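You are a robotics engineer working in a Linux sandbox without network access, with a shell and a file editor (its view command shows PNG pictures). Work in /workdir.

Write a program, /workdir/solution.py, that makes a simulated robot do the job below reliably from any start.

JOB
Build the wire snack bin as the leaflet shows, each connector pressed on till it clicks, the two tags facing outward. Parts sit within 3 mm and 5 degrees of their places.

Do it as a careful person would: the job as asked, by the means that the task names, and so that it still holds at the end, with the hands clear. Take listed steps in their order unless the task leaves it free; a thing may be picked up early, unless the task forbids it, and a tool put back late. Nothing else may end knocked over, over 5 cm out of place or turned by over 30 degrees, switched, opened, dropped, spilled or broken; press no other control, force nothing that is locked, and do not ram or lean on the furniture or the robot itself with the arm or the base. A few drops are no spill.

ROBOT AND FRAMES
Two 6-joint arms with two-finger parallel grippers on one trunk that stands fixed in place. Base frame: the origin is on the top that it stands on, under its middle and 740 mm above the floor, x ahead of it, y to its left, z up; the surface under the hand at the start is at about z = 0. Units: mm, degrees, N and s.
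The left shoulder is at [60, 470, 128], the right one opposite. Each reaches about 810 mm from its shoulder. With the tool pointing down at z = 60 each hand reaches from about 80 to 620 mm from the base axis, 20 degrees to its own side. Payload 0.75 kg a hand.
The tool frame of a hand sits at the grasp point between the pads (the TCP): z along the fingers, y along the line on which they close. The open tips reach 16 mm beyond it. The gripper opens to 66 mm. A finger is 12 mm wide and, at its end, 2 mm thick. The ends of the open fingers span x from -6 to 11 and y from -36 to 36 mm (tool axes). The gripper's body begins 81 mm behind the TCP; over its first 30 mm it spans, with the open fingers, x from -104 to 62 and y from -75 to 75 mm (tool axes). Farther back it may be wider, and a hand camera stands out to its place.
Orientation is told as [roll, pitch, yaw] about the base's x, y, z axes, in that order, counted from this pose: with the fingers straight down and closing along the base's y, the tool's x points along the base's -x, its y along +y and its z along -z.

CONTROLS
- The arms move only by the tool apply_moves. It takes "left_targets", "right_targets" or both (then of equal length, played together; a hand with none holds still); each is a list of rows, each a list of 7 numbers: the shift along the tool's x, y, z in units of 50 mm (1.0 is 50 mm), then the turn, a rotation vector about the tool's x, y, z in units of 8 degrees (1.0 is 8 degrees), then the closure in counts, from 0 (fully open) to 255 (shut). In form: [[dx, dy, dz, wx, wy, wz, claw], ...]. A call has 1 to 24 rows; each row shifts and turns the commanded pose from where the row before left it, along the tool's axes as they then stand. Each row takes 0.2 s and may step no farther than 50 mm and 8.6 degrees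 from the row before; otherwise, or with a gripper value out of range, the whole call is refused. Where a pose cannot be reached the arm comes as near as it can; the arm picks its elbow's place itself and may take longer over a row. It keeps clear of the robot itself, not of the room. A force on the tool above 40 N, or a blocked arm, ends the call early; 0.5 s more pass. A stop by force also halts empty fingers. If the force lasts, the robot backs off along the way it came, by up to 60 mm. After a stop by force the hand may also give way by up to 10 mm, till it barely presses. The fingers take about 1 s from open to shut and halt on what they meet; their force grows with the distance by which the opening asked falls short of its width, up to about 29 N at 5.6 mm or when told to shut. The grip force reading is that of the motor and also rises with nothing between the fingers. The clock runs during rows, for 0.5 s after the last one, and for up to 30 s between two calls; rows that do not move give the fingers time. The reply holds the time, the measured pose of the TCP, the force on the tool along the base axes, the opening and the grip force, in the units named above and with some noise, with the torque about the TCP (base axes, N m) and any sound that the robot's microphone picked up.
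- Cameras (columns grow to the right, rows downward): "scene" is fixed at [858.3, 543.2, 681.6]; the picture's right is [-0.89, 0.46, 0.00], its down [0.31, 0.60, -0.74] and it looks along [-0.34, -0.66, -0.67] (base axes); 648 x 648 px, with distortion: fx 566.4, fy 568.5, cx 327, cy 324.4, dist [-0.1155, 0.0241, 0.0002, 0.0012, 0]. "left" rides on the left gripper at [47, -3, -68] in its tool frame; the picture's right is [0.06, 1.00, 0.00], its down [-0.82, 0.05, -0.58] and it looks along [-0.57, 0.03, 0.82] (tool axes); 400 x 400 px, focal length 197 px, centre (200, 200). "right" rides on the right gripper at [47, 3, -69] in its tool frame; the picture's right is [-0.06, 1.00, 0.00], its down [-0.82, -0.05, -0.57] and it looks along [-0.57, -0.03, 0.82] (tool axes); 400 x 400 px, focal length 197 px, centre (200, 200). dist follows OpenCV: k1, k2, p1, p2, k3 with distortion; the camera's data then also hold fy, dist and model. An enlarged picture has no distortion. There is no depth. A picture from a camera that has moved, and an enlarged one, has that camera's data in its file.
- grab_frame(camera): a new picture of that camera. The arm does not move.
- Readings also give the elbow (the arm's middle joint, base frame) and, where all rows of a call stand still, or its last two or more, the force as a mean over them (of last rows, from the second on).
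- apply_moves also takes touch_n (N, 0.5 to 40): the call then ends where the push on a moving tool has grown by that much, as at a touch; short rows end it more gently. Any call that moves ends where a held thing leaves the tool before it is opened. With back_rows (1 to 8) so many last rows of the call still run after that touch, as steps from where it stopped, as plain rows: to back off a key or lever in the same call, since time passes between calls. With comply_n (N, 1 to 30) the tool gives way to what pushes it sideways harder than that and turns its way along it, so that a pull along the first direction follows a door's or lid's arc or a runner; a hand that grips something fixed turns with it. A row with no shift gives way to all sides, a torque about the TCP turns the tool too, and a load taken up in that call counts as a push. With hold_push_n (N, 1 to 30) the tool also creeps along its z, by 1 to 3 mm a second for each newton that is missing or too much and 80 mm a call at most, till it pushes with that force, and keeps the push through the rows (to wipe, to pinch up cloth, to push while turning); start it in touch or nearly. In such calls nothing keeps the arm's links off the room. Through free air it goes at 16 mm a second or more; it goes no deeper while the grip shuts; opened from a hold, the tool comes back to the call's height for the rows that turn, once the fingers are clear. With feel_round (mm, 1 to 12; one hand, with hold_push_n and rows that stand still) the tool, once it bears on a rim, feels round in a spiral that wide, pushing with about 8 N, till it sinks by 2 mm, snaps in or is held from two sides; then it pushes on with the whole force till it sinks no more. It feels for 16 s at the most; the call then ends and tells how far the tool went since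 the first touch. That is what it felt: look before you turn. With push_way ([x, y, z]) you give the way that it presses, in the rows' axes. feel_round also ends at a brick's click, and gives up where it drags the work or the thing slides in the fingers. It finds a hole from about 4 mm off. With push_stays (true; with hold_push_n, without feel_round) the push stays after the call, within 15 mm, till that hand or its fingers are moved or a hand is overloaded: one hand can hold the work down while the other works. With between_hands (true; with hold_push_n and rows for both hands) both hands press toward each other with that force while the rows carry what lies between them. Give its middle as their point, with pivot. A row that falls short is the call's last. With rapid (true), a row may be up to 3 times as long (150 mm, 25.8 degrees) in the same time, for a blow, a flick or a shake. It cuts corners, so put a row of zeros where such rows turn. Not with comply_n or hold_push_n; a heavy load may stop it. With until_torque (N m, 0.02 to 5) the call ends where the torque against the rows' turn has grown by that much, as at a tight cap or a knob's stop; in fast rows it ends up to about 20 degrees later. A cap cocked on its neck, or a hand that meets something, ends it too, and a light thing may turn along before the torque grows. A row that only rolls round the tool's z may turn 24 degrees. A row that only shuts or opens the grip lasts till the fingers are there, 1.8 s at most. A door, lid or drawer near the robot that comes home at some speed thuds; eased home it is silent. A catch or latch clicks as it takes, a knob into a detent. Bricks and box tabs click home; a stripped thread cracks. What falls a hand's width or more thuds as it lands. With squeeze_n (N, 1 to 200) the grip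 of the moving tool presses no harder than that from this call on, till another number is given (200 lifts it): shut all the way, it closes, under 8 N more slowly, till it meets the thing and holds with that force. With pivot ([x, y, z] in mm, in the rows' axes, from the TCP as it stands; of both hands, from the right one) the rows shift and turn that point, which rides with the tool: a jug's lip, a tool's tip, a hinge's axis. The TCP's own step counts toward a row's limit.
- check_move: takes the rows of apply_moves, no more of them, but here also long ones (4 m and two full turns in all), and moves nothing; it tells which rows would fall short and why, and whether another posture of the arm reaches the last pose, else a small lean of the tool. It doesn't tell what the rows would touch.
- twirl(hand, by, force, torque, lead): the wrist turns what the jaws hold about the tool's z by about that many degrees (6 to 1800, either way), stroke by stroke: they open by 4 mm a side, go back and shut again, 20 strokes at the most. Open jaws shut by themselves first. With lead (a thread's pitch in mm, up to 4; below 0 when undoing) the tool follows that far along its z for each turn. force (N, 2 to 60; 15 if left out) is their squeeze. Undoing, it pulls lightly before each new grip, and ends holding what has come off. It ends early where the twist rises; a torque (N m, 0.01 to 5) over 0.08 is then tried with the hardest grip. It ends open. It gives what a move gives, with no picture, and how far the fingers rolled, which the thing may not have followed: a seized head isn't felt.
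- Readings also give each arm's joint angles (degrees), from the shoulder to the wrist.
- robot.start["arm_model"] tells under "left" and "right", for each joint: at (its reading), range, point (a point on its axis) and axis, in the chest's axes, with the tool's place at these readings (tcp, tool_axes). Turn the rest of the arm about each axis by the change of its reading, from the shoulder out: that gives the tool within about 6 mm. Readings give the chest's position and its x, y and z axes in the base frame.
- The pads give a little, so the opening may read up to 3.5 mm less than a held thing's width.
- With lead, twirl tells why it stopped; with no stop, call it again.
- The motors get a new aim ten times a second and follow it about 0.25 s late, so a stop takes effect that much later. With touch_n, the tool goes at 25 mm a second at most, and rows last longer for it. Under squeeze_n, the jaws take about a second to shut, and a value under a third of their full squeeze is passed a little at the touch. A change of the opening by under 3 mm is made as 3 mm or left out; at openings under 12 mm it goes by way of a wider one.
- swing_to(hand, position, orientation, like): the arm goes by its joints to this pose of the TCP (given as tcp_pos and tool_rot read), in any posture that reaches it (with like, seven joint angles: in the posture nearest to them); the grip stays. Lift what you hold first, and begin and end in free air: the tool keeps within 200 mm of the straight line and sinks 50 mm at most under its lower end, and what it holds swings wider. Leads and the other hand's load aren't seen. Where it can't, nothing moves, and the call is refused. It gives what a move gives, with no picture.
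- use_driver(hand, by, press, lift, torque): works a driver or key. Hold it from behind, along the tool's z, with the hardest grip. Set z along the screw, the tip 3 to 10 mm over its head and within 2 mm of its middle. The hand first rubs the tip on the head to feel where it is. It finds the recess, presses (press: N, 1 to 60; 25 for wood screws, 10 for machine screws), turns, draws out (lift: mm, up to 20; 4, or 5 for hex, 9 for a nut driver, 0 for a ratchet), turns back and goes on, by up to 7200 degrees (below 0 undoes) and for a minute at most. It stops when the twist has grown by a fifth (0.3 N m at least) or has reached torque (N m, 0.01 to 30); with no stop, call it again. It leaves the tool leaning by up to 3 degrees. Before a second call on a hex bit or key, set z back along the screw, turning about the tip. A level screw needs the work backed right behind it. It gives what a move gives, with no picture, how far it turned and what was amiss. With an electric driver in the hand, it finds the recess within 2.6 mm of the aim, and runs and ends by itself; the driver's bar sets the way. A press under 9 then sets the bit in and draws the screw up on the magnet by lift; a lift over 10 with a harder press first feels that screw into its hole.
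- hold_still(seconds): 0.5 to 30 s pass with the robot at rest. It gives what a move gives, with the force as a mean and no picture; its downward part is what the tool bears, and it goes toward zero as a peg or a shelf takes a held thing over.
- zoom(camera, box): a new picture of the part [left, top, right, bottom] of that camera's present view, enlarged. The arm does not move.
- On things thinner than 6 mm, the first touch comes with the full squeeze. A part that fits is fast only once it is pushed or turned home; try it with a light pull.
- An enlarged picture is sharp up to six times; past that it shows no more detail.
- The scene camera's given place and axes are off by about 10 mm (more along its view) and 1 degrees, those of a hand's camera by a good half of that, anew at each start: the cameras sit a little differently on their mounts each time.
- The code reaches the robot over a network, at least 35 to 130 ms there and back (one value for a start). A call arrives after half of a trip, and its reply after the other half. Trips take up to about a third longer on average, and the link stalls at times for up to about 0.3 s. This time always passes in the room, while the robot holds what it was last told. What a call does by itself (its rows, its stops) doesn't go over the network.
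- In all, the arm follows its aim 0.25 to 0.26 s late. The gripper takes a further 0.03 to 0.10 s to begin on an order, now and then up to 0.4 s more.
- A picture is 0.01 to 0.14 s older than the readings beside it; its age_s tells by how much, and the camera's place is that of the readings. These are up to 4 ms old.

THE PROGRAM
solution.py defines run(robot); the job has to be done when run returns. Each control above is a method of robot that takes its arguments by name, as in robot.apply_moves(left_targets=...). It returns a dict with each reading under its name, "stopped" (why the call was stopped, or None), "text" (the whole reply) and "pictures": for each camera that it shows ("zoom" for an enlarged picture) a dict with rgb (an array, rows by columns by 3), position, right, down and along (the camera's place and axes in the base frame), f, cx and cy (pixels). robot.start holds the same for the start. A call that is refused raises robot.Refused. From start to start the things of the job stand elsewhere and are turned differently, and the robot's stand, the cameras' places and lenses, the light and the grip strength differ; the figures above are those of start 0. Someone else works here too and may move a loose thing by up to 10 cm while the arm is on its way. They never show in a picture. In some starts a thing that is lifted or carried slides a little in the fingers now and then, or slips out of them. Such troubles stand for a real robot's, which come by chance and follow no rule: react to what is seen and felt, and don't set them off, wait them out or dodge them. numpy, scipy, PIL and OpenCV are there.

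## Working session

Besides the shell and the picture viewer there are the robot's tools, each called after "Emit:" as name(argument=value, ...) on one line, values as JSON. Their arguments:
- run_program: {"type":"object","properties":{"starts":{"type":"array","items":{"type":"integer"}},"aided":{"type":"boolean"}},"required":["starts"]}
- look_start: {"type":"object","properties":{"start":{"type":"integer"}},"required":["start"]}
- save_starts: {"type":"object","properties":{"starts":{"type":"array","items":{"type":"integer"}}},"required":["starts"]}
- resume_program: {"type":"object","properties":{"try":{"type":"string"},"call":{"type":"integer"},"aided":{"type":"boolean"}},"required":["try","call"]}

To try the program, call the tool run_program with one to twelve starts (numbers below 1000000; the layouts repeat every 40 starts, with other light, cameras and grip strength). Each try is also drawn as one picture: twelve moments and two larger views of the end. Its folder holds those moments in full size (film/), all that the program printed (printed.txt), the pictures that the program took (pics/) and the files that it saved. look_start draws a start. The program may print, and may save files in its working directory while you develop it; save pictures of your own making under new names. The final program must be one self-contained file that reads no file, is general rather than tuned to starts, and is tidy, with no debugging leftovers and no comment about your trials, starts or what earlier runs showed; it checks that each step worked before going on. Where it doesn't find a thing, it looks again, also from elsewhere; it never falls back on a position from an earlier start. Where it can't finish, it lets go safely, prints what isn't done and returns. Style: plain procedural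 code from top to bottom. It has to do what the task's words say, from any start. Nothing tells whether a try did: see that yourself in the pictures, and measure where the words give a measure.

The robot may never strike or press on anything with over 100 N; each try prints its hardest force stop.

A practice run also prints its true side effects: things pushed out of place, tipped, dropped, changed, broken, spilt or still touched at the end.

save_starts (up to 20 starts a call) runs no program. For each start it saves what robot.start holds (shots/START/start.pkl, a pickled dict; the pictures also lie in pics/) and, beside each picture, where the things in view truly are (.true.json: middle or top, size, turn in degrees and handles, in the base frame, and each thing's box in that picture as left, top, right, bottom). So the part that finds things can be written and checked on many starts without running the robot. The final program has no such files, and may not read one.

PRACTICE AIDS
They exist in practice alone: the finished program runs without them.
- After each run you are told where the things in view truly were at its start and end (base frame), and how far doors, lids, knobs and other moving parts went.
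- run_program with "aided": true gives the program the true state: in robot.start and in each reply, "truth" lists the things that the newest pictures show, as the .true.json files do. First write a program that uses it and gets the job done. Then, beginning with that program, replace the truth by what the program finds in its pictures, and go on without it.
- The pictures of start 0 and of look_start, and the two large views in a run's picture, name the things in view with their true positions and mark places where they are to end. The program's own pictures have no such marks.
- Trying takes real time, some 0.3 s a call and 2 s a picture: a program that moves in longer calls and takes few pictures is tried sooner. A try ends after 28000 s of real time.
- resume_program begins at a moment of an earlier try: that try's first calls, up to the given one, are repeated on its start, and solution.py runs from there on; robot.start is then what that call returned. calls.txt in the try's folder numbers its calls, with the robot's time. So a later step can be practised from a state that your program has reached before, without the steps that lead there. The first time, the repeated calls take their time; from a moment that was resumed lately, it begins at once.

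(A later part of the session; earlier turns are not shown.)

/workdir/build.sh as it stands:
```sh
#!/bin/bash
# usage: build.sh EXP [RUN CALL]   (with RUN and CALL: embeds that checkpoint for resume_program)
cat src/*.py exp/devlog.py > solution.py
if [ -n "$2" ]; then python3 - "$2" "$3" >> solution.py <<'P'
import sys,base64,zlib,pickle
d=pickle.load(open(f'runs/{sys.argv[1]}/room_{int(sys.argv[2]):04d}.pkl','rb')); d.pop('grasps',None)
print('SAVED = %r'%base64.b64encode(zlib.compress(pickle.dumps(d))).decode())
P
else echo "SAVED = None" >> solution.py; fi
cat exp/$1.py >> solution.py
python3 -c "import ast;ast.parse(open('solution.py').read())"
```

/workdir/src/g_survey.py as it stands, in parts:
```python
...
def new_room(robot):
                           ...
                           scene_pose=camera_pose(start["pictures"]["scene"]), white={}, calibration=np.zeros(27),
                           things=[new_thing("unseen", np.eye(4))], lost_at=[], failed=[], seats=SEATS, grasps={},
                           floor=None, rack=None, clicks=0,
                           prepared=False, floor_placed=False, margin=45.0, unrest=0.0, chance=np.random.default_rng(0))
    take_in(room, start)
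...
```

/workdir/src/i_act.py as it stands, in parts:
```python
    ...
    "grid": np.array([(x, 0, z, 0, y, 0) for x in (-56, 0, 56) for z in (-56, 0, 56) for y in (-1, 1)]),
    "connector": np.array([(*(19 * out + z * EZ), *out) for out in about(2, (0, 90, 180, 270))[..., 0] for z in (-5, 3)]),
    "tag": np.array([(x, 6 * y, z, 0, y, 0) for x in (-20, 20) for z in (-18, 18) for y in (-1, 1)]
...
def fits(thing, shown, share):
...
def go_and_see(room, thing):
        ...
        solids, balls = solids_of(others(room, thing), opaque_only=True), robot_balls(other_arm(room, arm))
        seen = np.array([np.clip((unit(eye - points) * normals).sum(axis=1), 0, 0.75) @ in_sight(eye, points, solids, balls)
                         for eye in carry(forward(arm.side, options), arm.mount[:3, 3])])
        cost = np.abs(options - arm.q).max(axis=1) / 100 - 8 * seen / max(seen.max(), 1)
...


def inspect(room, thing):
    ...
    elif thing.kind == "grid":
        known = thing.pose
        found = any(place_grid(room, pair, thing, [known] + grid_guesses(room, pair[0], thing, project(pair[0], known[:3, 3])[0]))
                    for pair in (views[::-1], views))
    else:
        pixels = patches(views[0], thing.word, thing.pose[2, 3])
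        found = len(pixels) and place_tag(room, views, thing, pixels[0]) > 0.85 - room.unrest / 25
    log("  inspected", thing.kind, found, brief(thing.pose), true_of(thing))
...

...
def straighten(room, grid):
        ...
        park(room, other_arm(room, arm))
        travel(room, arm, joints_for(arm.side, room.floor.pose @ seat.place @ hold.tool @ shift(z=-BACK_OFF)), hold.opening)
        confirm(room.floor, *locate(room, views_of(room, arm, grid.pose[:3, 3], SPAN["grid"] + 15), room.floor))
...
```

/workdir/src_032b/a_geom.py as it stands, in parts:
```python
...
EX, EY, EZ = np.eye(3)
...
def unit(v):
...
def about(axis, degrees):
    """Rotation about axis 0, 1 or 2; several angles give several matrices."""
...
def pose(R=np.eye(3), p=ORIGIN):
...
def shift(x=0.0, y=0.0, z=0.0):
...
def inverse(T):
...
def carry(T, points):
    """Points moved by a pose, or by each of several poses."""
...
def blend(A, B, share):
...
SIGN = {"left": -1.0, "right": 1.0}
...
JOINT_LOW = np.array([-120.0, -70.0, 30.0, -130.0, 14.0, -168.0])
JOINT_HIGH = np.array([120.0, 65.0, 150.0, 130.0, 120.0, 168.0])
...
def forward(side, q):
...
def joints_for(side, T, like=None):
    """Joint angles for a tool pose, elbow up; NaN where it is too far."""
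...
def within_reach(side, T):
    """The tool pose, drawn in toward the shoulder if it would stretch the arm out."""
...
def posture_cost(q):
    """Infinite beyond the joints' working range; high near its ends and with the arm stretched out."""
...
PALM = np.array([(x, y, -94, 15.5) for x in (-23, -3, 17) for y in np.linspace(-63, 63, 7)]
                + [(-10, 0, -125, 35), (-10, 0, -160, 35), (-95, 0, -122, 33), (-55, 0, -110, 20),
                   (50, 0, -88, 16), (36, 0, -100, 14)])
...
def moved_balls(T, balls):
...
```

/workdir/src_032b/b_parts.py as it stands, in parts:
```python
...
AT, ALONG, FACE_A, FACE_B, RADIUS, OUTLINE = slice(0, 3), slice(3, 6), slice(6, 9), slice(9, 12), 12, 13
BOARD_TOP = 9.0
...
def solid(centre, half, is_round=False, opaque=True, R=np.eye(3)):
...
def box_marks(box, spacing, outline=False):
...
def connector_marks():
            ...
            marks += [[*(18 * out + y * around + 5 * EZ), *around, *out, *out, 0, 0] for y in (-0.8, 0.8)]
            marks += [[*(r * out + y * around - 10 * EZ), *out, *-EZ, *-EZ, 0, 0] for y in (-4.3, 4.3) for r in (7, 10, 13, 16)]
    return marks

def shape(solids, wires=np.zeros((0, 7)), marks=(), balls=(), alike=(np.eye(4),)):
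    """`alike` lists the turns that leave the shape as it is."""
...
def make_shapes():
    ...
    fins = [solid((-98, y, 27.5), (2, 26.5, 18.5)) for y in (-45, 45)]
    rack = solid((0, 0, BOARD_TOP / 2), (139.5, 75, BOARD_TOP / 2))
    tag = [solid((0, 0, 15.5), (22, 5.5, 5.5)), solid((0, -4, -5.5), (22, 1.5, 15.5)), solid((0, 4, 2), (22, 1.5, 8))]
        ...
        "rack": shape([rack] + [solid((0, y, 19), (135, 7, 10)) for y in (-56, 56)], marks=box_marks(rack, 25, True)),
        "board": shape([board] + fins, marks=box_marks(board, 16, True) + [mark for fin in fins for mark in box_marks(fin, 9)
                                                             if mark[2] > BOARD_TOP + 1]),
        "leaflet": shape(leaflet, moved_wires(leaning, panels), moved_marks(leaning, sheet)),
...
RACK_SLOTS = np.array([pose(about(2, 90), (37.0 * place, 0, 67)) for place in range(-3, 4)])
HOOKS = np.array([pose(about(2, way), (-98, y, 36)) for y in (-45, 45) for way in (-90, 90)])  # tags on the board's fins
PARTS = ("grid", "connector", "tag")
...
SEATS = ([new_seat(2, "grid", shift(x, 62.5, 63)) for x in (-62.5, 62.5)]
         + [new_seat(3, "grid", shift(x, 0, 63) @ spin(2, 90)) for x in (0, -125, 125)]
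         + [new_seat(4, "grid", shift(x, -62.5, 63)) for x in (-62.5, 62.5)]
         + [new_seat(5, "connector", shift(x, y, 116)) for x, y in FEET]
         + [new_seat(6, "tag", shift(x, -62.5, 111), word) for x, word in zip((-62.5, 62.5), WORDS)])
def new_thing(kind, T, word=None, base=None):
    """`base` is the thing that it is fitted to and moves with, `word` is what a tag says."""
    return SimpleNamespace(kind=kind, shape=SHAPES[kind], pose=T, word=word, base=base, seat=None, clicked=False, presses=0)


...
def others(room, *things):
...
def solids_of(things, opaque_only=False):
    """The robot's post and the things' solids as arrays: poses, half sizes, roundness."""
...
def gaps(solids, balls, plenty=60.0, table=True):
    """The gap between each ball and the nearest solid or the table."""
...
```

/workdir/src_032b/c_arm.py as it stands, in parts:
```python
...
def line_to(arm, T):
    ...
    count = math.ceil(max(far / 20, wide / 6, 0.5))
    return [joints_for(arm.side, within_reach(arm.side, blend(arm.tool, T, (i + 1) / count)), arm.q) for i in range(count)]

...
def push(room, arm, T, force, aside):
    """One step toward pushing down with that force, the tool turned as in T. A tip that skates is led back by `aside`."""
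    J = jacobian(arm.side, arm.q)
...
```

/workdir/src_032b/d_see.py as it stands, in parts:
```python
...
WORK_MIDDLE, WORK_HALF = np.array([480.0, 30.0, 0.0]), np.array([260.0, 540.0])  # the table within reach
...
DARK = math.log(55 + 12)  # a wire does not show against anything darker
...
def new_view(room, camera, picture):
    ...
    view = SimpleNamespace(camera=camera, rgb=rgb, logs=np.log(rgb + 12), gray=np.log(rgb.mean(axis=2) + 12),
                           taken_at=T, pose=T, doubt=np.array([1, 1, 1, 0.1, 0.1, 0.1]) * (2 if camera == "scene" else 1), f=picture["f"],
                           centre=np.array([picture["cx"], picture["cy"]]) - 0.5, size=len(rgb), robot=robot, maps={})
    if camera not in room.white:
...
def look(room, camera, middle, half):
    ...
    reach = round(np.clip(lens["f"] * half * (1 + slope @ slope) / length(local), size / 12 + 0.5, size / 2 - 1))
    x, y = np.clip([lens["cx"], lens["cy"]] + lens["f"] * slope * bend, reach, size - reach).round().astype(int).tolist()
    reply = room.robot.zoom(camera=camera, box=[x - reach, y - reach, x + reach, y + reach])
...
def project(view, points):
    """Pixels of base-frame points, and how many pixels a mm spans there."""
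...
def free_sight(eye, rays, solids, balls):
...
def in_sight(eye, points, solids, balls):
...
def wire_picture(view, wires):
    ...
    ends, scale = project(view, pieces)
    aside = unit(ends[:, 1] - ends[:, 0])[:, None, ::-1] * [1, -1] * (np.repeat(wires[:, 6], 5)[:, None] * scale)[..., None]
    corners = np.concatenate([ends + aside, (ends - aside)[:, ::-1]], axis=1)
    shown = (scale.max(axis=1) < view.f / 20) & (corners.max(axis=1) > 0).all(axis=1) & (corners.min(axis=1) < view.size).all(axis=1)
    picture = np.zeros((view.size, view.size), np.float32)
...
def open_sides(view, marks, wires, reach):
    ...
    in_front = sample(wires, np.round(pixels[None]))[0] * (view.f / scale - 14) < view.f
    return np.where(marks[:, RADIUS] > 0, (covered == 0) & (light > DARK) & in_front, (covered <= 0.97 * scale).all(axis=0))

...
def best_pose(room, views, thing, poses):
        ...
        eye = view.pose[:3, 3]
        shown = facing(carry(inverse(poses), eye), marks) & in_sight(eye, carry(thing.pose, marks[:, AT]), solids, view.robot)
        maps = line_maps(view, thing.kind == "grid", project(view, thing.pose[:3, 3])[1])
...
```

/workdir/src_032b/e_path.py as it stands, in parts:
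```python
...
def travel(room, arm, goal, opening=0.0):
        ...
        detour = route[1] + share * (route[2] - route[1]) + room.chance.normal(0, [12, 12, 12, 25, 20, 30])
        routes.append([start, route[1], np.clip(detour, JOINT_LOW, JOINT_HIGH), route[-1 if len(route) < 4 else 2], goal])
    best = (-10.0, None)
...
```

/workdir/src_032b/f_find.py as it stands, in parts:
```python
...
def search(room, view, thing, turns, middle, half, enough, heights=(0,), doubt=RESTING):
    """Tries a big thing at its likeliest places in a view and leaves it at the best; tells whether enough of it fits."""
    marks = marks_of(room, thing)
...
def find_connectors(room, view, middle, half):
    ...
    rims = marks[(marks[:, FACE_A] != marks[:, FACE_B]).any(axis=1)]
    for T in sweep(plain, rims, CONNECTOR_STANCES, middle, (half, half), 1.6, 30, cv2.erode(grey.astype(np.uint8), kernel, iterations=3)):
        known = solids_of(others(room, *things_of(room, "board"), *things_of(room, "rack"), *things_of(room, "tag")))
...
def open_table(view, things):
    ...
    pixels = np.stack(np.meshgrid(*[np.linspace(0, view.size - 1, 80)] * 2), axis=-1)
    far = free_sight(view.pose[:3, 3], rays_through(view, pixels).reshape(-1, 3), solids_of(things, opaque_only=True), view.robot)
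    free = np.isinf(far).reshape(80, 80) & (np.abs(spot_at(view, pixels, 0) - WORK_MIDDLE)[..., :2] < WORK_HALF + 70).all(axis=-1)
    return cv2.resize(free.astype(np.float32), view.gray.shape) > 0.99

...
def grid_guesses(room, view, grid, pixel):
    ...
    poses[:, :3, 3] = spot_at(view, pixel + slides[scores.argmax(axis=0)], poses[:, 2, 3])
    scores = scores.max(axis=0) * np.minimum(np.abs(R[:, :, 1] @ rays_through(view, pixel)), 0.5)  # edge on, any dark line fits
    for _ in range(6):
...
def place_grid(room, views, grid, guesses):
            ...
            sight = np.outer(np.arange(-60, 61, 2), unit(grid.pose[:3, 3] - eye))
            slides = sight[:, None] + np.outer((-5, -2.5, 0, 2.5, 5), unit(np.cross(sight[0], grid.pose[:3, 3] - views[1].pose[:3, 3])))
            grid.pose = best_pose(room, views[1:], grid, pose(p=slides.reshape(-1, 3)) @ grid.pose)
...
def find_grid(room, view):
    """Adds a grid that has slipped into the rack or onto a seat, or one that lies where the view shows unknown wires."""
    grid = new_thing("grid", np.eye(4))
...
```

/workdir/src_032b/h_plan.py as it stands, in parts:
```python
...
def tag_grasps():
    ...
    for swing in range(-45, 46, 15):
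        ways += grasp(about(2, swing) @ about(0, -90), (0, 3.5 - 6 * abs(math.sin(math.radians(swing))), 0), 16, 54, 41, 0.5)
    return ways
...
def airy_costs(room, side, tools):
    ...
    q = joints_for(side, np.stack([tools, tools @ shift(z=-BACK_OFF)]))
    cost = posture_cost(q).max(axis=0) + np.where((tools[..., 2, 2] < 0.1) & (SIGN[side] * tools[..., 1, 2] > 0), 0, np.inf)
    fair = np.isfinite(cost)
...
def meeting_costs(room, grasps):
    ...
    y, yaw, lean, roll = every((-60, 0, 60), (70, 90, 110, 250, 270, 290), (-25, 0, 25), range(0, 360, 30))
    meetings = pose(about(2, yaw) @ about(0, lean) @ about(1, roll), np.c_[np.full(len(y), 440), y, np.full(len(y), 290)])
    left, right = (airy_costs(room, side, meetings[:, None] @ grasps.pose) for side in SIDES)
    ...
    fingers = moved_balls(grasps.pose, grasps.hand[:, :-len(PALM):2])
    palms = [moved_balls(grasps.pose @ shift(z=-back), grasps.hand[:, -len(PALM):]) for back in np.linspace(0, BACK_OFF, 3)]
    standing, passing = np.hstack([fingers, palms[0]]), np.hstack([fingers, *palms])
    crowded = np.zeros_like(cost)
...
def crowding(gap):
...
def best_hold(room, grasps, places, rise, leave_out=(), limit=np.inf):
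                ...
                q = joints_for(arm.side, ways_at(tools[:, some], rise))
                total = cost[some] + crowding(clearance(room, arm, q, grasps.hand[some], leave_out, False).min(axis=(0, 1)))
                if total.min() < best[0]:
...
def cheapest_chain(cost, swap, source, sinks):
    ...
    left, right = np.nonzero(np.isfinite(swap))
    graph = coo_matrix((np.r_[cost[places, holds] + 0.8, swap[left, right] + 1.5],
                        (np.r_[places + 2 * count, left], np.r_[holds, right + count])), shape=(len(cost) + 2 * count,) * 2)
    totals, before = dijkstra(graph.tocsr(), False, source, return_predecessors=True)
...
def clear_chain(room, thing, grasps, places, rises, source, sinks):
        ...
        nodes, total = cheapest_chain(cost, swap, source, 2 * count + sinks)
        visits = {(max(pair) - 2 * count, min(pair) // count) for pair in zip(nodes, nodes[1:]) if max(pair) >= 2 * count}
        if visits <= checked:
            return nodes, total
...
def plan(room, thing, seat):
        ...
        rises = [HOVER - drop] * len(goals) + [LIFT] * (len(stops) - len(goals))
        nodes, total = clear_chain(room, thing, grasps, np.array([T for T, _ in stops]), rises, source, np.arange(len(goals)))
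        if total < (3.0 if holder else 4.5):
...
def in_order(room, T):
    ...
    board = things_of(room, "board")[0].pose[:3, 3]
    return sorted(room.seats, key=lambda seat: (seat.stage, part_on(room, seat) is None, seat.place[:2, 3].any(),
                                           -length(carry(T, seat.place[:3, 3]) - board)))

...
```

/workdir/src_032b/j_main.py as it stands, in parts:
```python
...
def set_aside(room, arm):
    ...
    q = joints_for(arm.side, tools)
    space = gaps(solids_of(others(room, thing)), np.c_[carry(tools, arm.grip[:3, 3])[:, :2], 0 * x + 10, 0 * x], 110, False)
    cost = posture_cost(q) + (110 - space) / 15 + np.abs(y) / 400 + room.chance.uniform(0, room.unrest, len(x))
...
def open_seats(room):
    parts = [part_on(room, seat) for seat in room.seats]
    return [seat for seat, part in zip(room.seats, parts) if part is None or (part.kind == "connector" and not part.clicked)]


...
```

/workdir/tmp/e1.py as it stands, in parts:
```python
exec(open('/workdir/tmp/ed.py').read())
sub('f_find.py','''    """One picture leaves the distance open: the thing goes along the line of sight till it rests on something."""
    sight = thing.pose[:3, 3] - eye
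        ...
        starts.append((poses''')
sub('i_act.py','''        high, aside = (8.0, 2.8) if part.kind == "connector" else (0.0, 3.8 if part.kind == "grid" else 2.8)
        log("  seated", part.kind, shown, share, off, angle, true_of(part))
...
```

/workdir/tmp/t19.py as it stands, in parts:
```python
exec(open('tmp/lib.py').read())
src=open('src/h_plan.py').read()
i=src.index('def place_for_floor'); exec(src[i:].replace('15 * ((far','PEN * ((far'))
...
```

```bash
cd /workdir; python3 - <<'E'
exec(open('tmp/ed.py').read())
sub('b_parts.py','''*-EZ, *-EZ, 0, 0] for y in (-4.3, 4.3) for r in (7, 10, 13, 16)]''','''*-EZ, *-EZ, 0, 0]
                      for y in (-4.3, 4.3) for r in (7, 10, 13, 16)]''')
sub('b_parts.py','''        "board": shape([board] + fins, marks=box_marks(board, 16, True) + [mark for fin in fins for mark in box_marks(fin, 9)
                                                             if mark[2] > BOARD_TOP + 1]),''','''        "board": shape([board] + fins, marks=box_marks(board, 16, True) + fin_marks),''')
sub('b_parts.py','''    rack = solid((0, 0, BOARD_TOP / 2), (139.5''','''    fin_marks = [mark for fin in fins for mark in box_marks(fin, 9) if mark[2] > BOARD_TOP + 1]
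    rack = solid((0, 0, BOARD_TOP / 2), (139.5''')
sub('b_parts.py','''  # tags on the board's fins''','''  # on the board's fins''')
sub('b_parts.py','''word=word, base=base, seat=None, clicked=False, presses=0)''','''word=word, base=base,
                           seat=None, clicked=False, presses=0)''')
sub('c_arm.py','''    return [joints_for(arm.side, within_reach(arm.side, blend(arm.tool, T, (i + 1) / count)), arm.q) for i in range(count)]''','''    stops = [blend(arm.tool, T, (i + 1) / count) for i in range(count)]
    return [joints_for(arm.side, within_reach(arm.side, stop), arm.q) for stop in stops]''')
sub('c_arm.py','''"""One step toward pushing down with that force, the tool turned as in T. A tip that skates is led back by `aside`."""''','''"""One step toward pushing down with that force, the tool turned as in T; a skating tip goes back by `aside`."""''')
sub('d_see.py','''                           taken_at=T, pose=T, doubt=np.array([1, 1, 1, 0.1, 0.1, 0.1]) * (2 if camera == "scene" else 1), f=picture["f"],
                           centre=np.array([picture["cx"], picture["cy"]]) - 0.5, size=len(rgb), robot=robot, maps={})''','''                           f=picture["f"], centre=np.array([picture["cx"], picture["cy"]]) - 0.5, size=len(rgb),
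                           doubt=np.array([1, 1, 1, 0.1, 0.1, 0.1]) * (2 if camera == "scene" else 1),
                           taken_at=T, pose=T, robot=robot, maps={})''')
sub('d_see.py','''    x, y = np.clip([lens["cx"], lens["cy"]] + lens["f"] * slope * bend, reach, size - reach).round().astype(int).tolist()''','''    pixel = [lens["cx"], lens["cy"]] + lens["f"] * slope * bend
    x, y = np.clip(pixel, reach, size - reach).round().astype(int).tolist()''')
sub('d_see.py','''    aside = unit(ends[:, 1] - ends[:, 0])[:, None, ::-1] * [1, -1] * (np.repeat(wires[:, 6], 5)[:, None] * scale)[..., None]''','''    radii = np.repeat(wires[:, 6], 5)[:, None] * scale
    aside = unit(ends[:, 1] - ends[:, 0])[:, None, ::-1] * [1, -1] * radii[..., None]''')
sub('d_see.py','''    shown = (scale.max(axis=1) < view.f / 20) & (corners.max(axis=1) > 0).all(axis=1) & (corners.min(axis=1) < view.size).all(axis=1)''','''    within = ((corners.max(axis=1) > 0) & (corners.min(axis=1) < view.size)).all(axis=1)
    shown = within & (scale.max(axis=1) < view.f / 20)''')
sub('d_see.py','''    return np.where(marks[:, RADIUS] > 0, (covered == 0) & (light > DARK) & in_front, (covered <= 0.97 * scale).all(axis=0))''','''    open_wires = (covered == 0) & (light > DARK) & in_front
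    return np.where(marks[:, RADIUS] > 0, open_wires, (covered <= 0.97 * scale).all(axis=0))''')
sub('d_see.py','''        shown = facing(carry(inverse(poses), eye), marks) & in_sight(eye, carry(thing.pose, marks[:, AT]), solids, view.robot)''','''        unhidden = in_sight(eye, carry(thing.pose, marks[:, AT]), solids, view.robot)
        shown = facing(carry(inverse(poses), eye), marks) & unhidden''')
sub('e_path.py','''        routes.append([start, route[1], np.clip(detour, JOINT_LOW, JOINT_HIGH), route[-1 if len(route) < 4 else 2], goal])''','''        routes.append([start, route[1], np.clip(detour, JOINT_LOW, JOINT_HIGH), route[2], goal])''')
sub('f_find.py','''"""Tries a big thing at its likeliest places in a view and leaves it at the best; tells whether enough of it fits."""''','''"""Tries a big thing at its likeliest places in a view and leaves it at the best; tells whether enough fits."""''')
sub('f_find.py','''    for T in sweep(plain, rims, CONNECTOR_STANCES, middle, (half, half), 1.6, 30, cv2.erode(grey.astype(np.uint8), kernel, iterations=3)):''','''    cores = cv2.erode(grey.astype(np.uint8), kernel, iterations=3)
    for T in sweep(plain, rims, CONNECTOR_STANCES, middle, (half, half), 1.6, 30, cores):''')
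sub('f_find.py','''    far = free_sight(view.pose[:3, 3], rays_through(view, pixels).reshape(-1, 3), solids_of(things, opaque_only=True), view.robot)
    free = np.isinf(far).reshape(80, 80) & (np.abs(spot_at(view, pixels, 0) - WORK_MIDDLE)[..., :2] < WORK_HALF + 70).all(axis=-1)
''','''    rays, solids = rays_through(view, pixels).reshape(-1, 3), solids_of(things, opaque_only=True)
    on_table = (np.abs(spot_at(view, pixels, 0) - WORK_MIDDLE)[..., :2] < WORK_HALF + 70).all(axis=-1)
    free = on_table & np.isinf(free_sight(view.pose[:3, 3], rays, solids, view.robot)).reshape(80, 80)
''')
sub('f_find.py','''    scores = scores.max(axis=0) * np.minimum(np.abs(R[:, :, 1] @ rays_through(view, pixel)), 0.5)  # edge on, any dark line fits''','''    face_on = np.minimum(np.abs(R[:, :, 1] @ rays_through(view, pixel)), 0.5)  # edge on, any dark line fits
    scores = scores.max(axis=0) * face_on''')
sub('f_find.py','''            slides = sight[:, None] + np.outer((-5, -2.5, 0, 2.5, 5), unit(np.cross(sight[0], grid.pose[:3, 3] - views[1].pose[:3, 3])))''','''            across = unit(np.cross(sight[0], grid.pose[:3, 3] - views[1].pose[:3, 3]))
            slides = sight[:, None] + np.outer((-5, -2.5, 0, 2.5, 5), across)''')
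sub('f_find.py','''"""Adds a grid that has slipped into the rack or onto a seat, or one that lies where the view shows unknown wires."""''','''"""Adds a grid that has slipped into the rack or onto a seat, or lies where the view shows unknown wires."""''')
sub('h_plan.py','''        ways += grasp(about(2, swing) @ about(0, -90), (0, 3.5 - 6 * abs(math.sin(math.radians(swing))), 0), 16, 54, 41, 0.5)''','''        y = 3.5 - 6 * abs(math.sin(math.radians(swing)))
        ways += grasp(about(2, swing) @ about(0, -90), (0, y, 0), 16, 54, 41, 0.5)''')
sub('h_plan.py','''    cost = posture_cost(q).max(axis=0) + np.where((tools[..., 2, 2] < 0.1) & (SIGN[side] * tools[..., 1, 2] > 0), 0, np.inf)''','''    down_and_inward = (tools[..., 2, 2] < 0.1) & (SIGN[side] * tools[..., 1, 2] > 0)
    cost = np.where(down_and_inward, posture_cost(q).max(axis=0), np.inf)''')
sub('h_plan.py','''np.c_[np.full(len(y), 440), y, np.full(len(y), 290)])''','''(440, 0, 290) + np.outer(y, EY))''')
sub('h_plan.py','''    palms = [moved_balls(grasps.pose @ shift(z=-back), grasps.hand[:, -len(PALM):]) for back in np.linspace(0, BACK_OFF, 3)]''','''    palms = [moved_balls(grasps.pose @ shift(z=-back), grasps.hand[:, -len(PALM):])
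             for back in np.linspace(0, BACK_OFF, 3)]''')
sub('h_plan.py','''                total = cost[some] + crowding(clearance(room, arm, q, grasps.hand[some], leave_out, False).min(axis=(0, 1)))''','''                gap = clearance(room, arm, q, grasps.hand[some], leave_out, False).min(axis=(0, 1))
                total = cost[some] + crowding(gap)''')
sub('h_plan.py','''    graph = coo_matrix((np.r_[cost[places, holds] + 0.8, swap[left, right] + 1.5],
                        (np.r_[places + 2 * count, left], np.r_[holds, right + count])), shape=(len(cost) + 2 * count,) * 2)''','''    weights = np.r_[cost[places, holds] + 0.8, swap[left, right] + 1.5]
    ends = np.r_[places + 2 * count, left], np.r_[holds, right + count]
    graph = coo_matrix((weights, ends), shape=(len(cost) + 2 * count,) * 2)''')
sub('h_plan.py','''        visits = {(max(pair) - 2 * count, min(pair) // count) for pair in zip(nodes, nodes[1:]) if max(pair) >= 2 * count}''','''        visits = {(max(pair) - 2 * count, min(pair) // count)
                  for pair in zip(nodes, nodes[1:]) if max(pair) >= 2 * count}''')
sub('h_plan.py','''        nodes, total = clear_chain(room, thing, grasps, np.array([T for T, _ in stops]), rises, source, np.arange(len(goals)))''','''        places = np.array([T for T, _ in stops])
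        nodes, total = clear_chain(room, thing, grasps, places, rises, source, np.arange(len(goals)))''')
sub('h_plan.py','''seat.place[:2, 3].any(),
                                           -length''','''seat.place[:2, 3].any(),
                                                -length''')
sub('i_act.py','''    "connector": np.array([(*(19 * out + z * EZ), *out) for out in about(2, (0, 90, 180, 270))[..., 0] for z in (-5, 3)]),''','''    "connector": np.array([(*(19 * out + z * EZ), *out) for out in (EX, EY, -EX, -EY) for z in (-5, 3)]),''')
sub('i_act.py','''        seen = np.array([np.clip((unit(eye - points) * normals).sum(axis=1), 0, 0.75) @ in_sight(eye, points, solids, balls)
                         for eye in carry(forward(arm.side, options), arm.mount[:3, 3])])''','''        eyes = carry(forward(arm.side, options), arm.mount[:3, 3])
        face_on = np.clip((unit(eyes[:, None] - points) * normals).sum(axis=2), 0, 0.75)
        seen = (face_on * [in_sight(eye, points, solids, balls) for eye in eyes]).sum(axis=1)''')
sub('i_act.py','''        known = thing.pose
        found = any(place_grid(room, pair, thing, [known] + grid_guesses(room, pair[0], thing, project(pair[0], known[:3, 3])[0]))
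                    for pair in (views[::-1], views))''','''        known = thing.pose
        for pair in (views[::-1], views):
            guesses = grid_guesses(room, pair[0], thing, project(pair[0], known[:3, 3])[0])
            found = place_grid(room, pair, thing, [known] + guesses)
            if found:
                break''')
sub('i_act.py','''        travel(room, arm, joints_for(arm.side, room.floor.pose @ seat.place @ hold.tool @ shift(z=-BACK_OFF)), hold.opening)''','''        backed_off = room.floor.pose @ seat.place @ hold.tool @ shift(z=-BACK_OFF)
        travel(room, arm, joints_for(arm.side, backed_off), hold.opening)''')
sub('j_main.py','''    space = gaps(solids_of(others(room, thing)), np.c_[carry(tools, arm.grip[:3, 3])[:, :2], 0 * x + 10, 0 * x], 110, False)''','''    landings = np.c_[carry(tools, arm.grip[:3, 3])[:, :2], 0 * x + 10, 0 * x]
    space = gaps(solids_of(others(room, thing)), landings, 110, False)''')
sub('j_main.py','''    return [seat for seat, part in zip(room.seats, parts) if part is None or (part.kind == "connector" and not part.clicked)]''','''    return [seat for seat, part in zip(room.seats, parts)
            if part is None or (part.kind == "connector" and not part.clicked)]''')
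sub('g_survey.py','''                           things=[new_thing("unseen", np.eye(4))], lost_at=[], failed=[], seats=SEATS, grasps={},
                           floor=None, rack=None, clicks=0,
                           prepared=False, floor_placed=False, margin=45.0, unrest=0.0, chance=np.random.default_rng(0))''','''                           things=[new_thing("unseen", np.eye(4))], floor=None, rack=None, seats=SEATS, grasps={},
                           lost_at=[], failed=[], clicks=0, prepared=False, floor_placed=False,
                           margin=45.0, unrest=0.0, chance=np.random.default_rng(0))''')
E
python3 final.py tmp/fin.py; awk 'length>120' tmp/fin.py; python3 tmp/undef.py tmp/fin.py; cat src/a_geom.py; sed -n 1,52p src/e_path.py;  sed -n 84,120p src/e_path.py
```

```text
unused ['run']
unused local stray_wires {'lines'}
"""Builds the wire snack bin: seven grids into the floor, six connectors on top, two tags on the front.

Lengths are in mm, angles in degrees, poses are 4 x 4 matrices in the base frame.
"""
import itertools
import math
from types import SimpleNamespace

import cv2
import numpy as np
from scipy.optimize import least_squares
from scipy.sparse import coo_matrix
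from scipy.sparse.csgraph import dijkstra
from scipy.spatial.distance import cdist
from scipy.spatial.transform import Rotation

# ------------------------------------------------------------------ poses

EX, EY, EZ = np.eye(3)
ORIGIN = np.zeros(3)
TOOL_DOWN = np.diag([-1.0, 1.0, -1.0])
TO_RADIANS = np.array([1, 1, 1, math.pi / 180, math.pi / 180, math.pi / 180])


def length(v):
    return np.linalg.norm(v, axis=-1)


def unit(v):
    v = np.asarray(v, float)
    return v / np.maximum(length(v), 1e-9)[..., None]


def about(axis, degrees):
    """Rotation about axis 0, 1 or 2; several angles give several matrices."""
    angle = np.radians(degrees)
    R = np.zeros(np.shape(angle) + (3, 3))
    i, j = (axis + 1) % 3, (axis + 2) % 3
    R[..., axis, axis] = 1
    R[..., i, i] = R[..., j, j] = np.cos(angle)
    R[..., j, i] = np.sin(angle)
    R[..., i, j] = -R[..., j, i]
    return R


def turn(vector):
    """Rotation matrix of a rotation vector in radians."""
    return cv2.Rodrigues(np.array(vector, float))[0]


def turn_vector(R):
    return Rotation.from_matrix(R).as_rotvec()


def pose(R=np.eye(3), p=ORIGIN):
    T = np.zeros(np.broadcast_shapes(np.shape(R)[:-2], np.shape(p)[:-1]) + (4, 4))
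    T[..., :3, :3], T[..., :3, 3], T[..., 3, 3] = R, p, 1
    return T


def shift(x=0.0, y=0.0, z=0.0):
    return pose(p=(x, y, z))


def spin(axis, degrees):
    return pose(about(axis, degrees))


def inverse(T):
    R = np.swapaxes(T[..., :3, :3], -1, -2)
    return pose(R, -(R @ T[..., :3, 3:])[..., 0])


def carry(T, points):
    """Points moved by a pose, or by each of several poses."""
    moved = np.asarray(points, float) @ np.swapaxes(T[..., :3, :3], -1, -2)
    return moved + (T[..., None, :3, 3] if np.ndim(points) > 1 else T[..., :3, 3])


def nudge(step):
    """Pose of a step: shift in mm, then rotation vector in radians."""
    return pose(turn(step[3:]), step[:3])


def step_of(T):
    return np.concatenate([T[..., :3, 3], turn_vector(T[..., :3, :3])], axis=-1)


def apart(A, B):
    """Distance and angle between two poses."""
    step = step_of(inverse(A) @ B)
    return length(step[..., :3]), np.degrees(length(step[..., 3:]))


def blend(A, B, share):
    step = turn_vector(A[:3, :3].T @ B[:3, :3])
    return pose(A[:3, :3] @ turn(step * share), A[:3, 3] + share * (B[:3, 3] - A[:3, 3]))


def bearing(v):
    return np.degrees(np.arctan2(v[..., 1], v[..., 0]))


def tool_pose(p, heading, tilt):
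    """Fingers at p, pointing down and by `tilt` toward `heading`."""
    return pose(about(2, heading) @ about(1, -np.asarray(tilt)) @ TOOL_DOWN, p)


def every(*values):
    """All combinations of the given values, one array for each."""
    return [axis.ravel() for axis in np.meshgrid(*values, indexing="ij")]


# ------------------------------------------------------------------ the arms' build

SIDES = ("left", "right")
SIGN = {"left": -1.0, "right": 1.0}
SHOULDER = {"left": np.array([60.0, 470.0, 128.2]), "right": np.array([60.0, -470.0, 128.2])}
UPPER_ARM = np.array([60.0, 0.0, 300.0])
FOREARM, HAND = 300.0, 199.7
JOINT_LOW = np.array([-120.0, -70.0, 30.0, -130.0, 14.0, -168.0])
JOINT_HIGH = np.array([120.0, 65.0, 150.0, 130.0, 120.0, 168.0])


def chain(side, q):
    """Tool pose, and a point and the axis of each joint, at the joint angles q."""
    s = SIGN[side]
    waist = about(2, s * q[..., 0])
    elbow = SHOULDER[side] + waist @ about(1, q[..., 1]) @ UPPER_ARM
    forearm = waist @ about(1, q[..., 1] + q[..., 2])
    wrist = elbow + FOREARM * forearm[..., 2]
    rolled = forearm @ about(2, s * q[..., 3])
    R = rolled @ about(1, q[..., 4]) @ about(2, s * q[..., 5])
    shoulder = np.broadcast_to(SHOULDER[side], elbow.shape)
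    points = np.stack([shoulder, shoulder, elbow, wrist, wrist, wrist], axis=-2)
    axes = np.stack([s * waist[..., 2], waist[..., 1], waist[..., 1], s * forearm[..., 2], rolled[..., 1],
                     s * R[..., 2]], axis=-2)
    return pose(R, wrist + HAND * R[..., 2]), points, axes


def forward(side, q):
    return chain(side, q)[0]


def jacobian(side, q):
    """Motion of the TCP (base axes; mm, radians) for a radian of each joint."""
    T, points, axes = chain(side, q)
    return np.vstack([np.cross(axes, T[:3, 3] - points).T, axes.T])


def joints_for(side, T, like=None):
    """Joint angles for a tool pose, elbow up; NaN where it is too far."""
    s = SIGN[side]
    w = T[..., :3, 3] - HAND * T[..., :3, 2] - SHOULDER[side]
    upper = length(UPPER_ARM)
    cosine = (length(w) ** 2 - upper ** 2 - FOREARM ** 2) / (2 * upper * FOREARM)
    bend, kink = np.arccos(np.where(np.abs(cosine) > 1, np.nan, cosine)), math.atan2(UPPER_ARM[0], UPPER_ARM[2])
    lean = np.arctan2(length(w[..., :2]), w[..., 2]) - np.arctan2(FOREARM * np.sin(bend), upper + FOREARM * cosine)
    waist, shoulder, elbow = bearing(w), np.degrees(lean - kink), np.degrees(bend + kink)
    M = np.swapaxes(about(2, waist) @ about(1, shoulder + elbow), -1, -2) @ T[..., :3, :3]
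    pitch = np.degrees(np.arccos(np.clip(M[..., 2, 2], -1, 1)))
    q = np.stack([s * waist, shoulder, elbow, s * bearing(M[..., 2]), pitch,
                  s * bearing(M[..., 2, :] * [-1, 1, 1])], axis=-1)
    if like is not None:
        q[..., 3::2] += 360 * np.round((like[3::2] - q[..., 3::2]) / 360)
    return q


def within_reach(side, T):
    """The tool pose, drawn in toward the shoulder if it would stretch the arm out."""
    w = T[:3, 3] - HAND * T[:3, 2] - SHOULDER[side]
    return pose(p=-unit(w) * max(length(w) - 597, 0)) @ T


def posture_cost(q):
    """Infinite beyond the joints' working range; high near its ends and with the arm stretched out."""
    room_left = np.minimum(q - JOINT_LOW, JOINT_HIGH - q)
    cost = (np.maximum(1 - room_left / [20, 20, 30, 40, 25, 25], 0) ** 2) @ [1, 1, 4, 1, 2, 1]
    cost += (np.maximum(58 - q[..., 2], 0) / 11) ** 2
    return np.where((room_left > 0).all(axis=-1), cost + np.abs(q[..., 5]) / 400, np.inf)


def finger_balls():
    """One finger as balls (x, y, z, radius), y counted from its pad."""
    balls = []
    for z in (14.5, 11, 7, 2, -4, -11, -19, -28, -39, -52, -67):
        back = 16 - z
        inner, outer = 0.096 * back, np.interp(back, (0, 46, 71), (2, 21, 26))
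        radius = max((outer - inner) / 2, 1.4)
        low, high = -min(6 + 0.38 * back, 34) + radius, min(6 + 0.31 * back, 29) - radius
        count = math.ceil((high - low) / max(4.5, 1.3 * radius)) + 1
        balls += [(x, inner + radius, z, radius) for x in np.linspace(low, high, count)]
    return np.array(balls)


FINGER = finger_balls()
PALM = np.array([(x, y, -94, 15.5) for x in (-23, -3, 17) for y in np.linspace(-63, 63, 7)]
                + [(-10, 0, -125, 35), (-10, 0, -160, 35), (-95, 0, -122, 33), (-55, 0, -110, 20),
                   (50, 0, -88, 16), (36, 0, -100, 14)])


def hand_balls(opening):
    finger = FINGER + [0, opening / 2, 0, 0]
    return np.vstack([finger, finger * [1, -1, 1, 1], PALM])


def moved_balls(T, balls):
    centres = carry(T, balls[..., :3])
    return np.concatenate([centres, np.broadcast_to(balls[..., 3:], centres.shape[:-1] + (1,))], axis=-1)


def arm_balls(side, q, hand):
    """The whole arm as balls: first those of `hand` (tool frame), then forearm and upper arm."""
    T, points, _ = chain(side, q)
    shoulder, elbow, wrist = points[..., 1:2, :], points[..., 2:3, :], points[..., 3:4, :]
    shares = np.linspace(0, 1, 7, endpoint=False)[:, None]
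    links = np.concatenate([wrist + shares * (elbow - wrist), elbow + shares * (shoulder - elbow)], axis=-2)
    radii = np.broadcast_to(np.minimum(44 + 3 * np.arange(14.0), 60)[:, None], links.shape[:-1] + (1,))
    return np.concatenate([moved_balls(T, hand), np.concatenate([links, radii], axis=-1)], axis=-2)

# ------------------------------------------------------------------ ways through the air


def other_arm(room, arm):
    return room.arms["left" if arm.side == "right" else "right"]


def bulk(arm):
    """The hand and what it holds, as balls in the tool frame."""
    if arm.held is None:
        return hand_balls(max(arm.width, arm.opening))
    return np.vstack([hand_balls(arm.width), moved_balls(arm.grip, arm.held.shape.balls)])


def robot_balls(arm):
    return arm_balls(arm.side, arm.q, hand_balls(arm.width))


def gap_between(balls, theirs):
    """The gap between each of the balls and the nearest of `theirs`."""
    gap = (cdist(balls.reshape(-1, 4)[:, :3], theirs[:, :3]) - theirs[:, 3]).min(axis=1)
    return gap.reshape(balls.shape[:-1]) - balls[..., 3]


def clearance(room, arm, q, hand, leave_out=(), with_other_arm=True):
    """The least gap between the arm, at each of the joint angles q, and everything else."""
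    balls = arm_balls(arm.side, q, hand)
    gap = gaps(solids_of(others(room, arm.held, *leave_out)), balls)
    if with_other_arm:
        gap = np.minimum(gap, gap_between(balls, robot_balls(other_arm(room, arm))))
    return gap.min(axis=-1)


def lifted(side, q):
    """q itself and postures above it or nearer to the shoulder, to be passed on the way."""
    T = forward(side, q)
    inward = unit((SHOULDER[side] - T[:3, 3]) * [1, 1, 0])
    steps = [up * EZ + back * inward for up, back in ((50, 0), (40, 60), (130, 0), (130, 80))]
    options = np.vstack([joints_for(side, pose(p=steps) @ T, q), q + np.outer([15, 32], [0, -1, 0.3, 0, 0, 0])])
    return [q] + list(options[np.isfinite(posture_cost(options))])


def spare_room(room, arm, route, hand):
    """By how much the route keeps the distance that is asked of it, and its least gap."""
    path = [route[0]]
    for a, b in zip(route, route[1:]):
        path += list(np.linspace(a, b, 2 + int(np.abs(b - a) @ [10, 10, 8, 4, 4, 2.5] / 14))[1:])
    path = np.array(path)
    gap = clearance(room, arm, path, hand)
    gone = np.r_[0, np.cumsum(length(np.diff(forward(arm.side, path)[:, :3, 3], axis=0)))]
    asked = np.minimum(np.minimum(gap[0] + 0.2 * gone, gap[-1] + 0.2 * (gone[-1] - gone)) - 3, room.margin)

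def camera_at(point, heading, slant, roll, distance):
    """A camera that looks at the point from that distance, `slant` from straight down."""
    R = about(2, heading) @ about(1, -np.asarray(slant)) @ np.array([-EY, -EX, -EZ]).T @ about(2, roll)
    return pose(R @ about(0, -12), point - R[..., 2] * np.asarray(distance)[..., None])


def viewpoints(room, arm, point, near, far, count=900):
    """Joint angles, in free air and well away from the other arm, from which the hand's camera faces the point."""
    heading, slant, roll, distance = room.chance.uniform([-100, 10, -130, near], [100, 68, 130, far], (count, 4)).T
    eyes = camera_at(point, bearing(point - SHOULDER[arm.side]) + heading, slant, roll, distance)
    q, hand = joints_for(arm.side, eyes @ inverse(arm.mount)), hand_balls(FULL_OPENING)
    q = q[posture_cost(q) < 1.5][:300]
    if len(q):
        aloof = gap_between(arm_balls(arm.side, q, hand), robot_balls(other_arm(room, arm))).min(axis=1) > 80
        gap = clearance(room, arm, q, hand, with_other_arm=False)
        q = q[aloof & (gap > np.clip(gap.max() - 10, 15, room.margin + 5))]
    return q


def park(room, arm):
    """Takes the arm to its own side, from where its camera sees the middle of the table."""
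    place = np.array([350, -500 * SIGN[arm.side], 290])
    goal = joints_for(arm.side, tool_pose(place, 68 * SIGN[arm.side], 40))
    if np.abs(arm.q - goal).max() > 4:
        travel(room, arm, goal, FULL_OPENING)
        resync(room, arm)


def park_both(room):
    for arm in sorted(room.arms.values(), key=lambda arm: arm.held is not None):
        park(room, arm)
```

```bash
cd /workdir; ./build.sh e13 && cp -r src src_036 && rm -rf runs/033_* runs/034_* && df -h . | tail -1
```

```text
/dev/vda        252G   15G   67G  18% /
```

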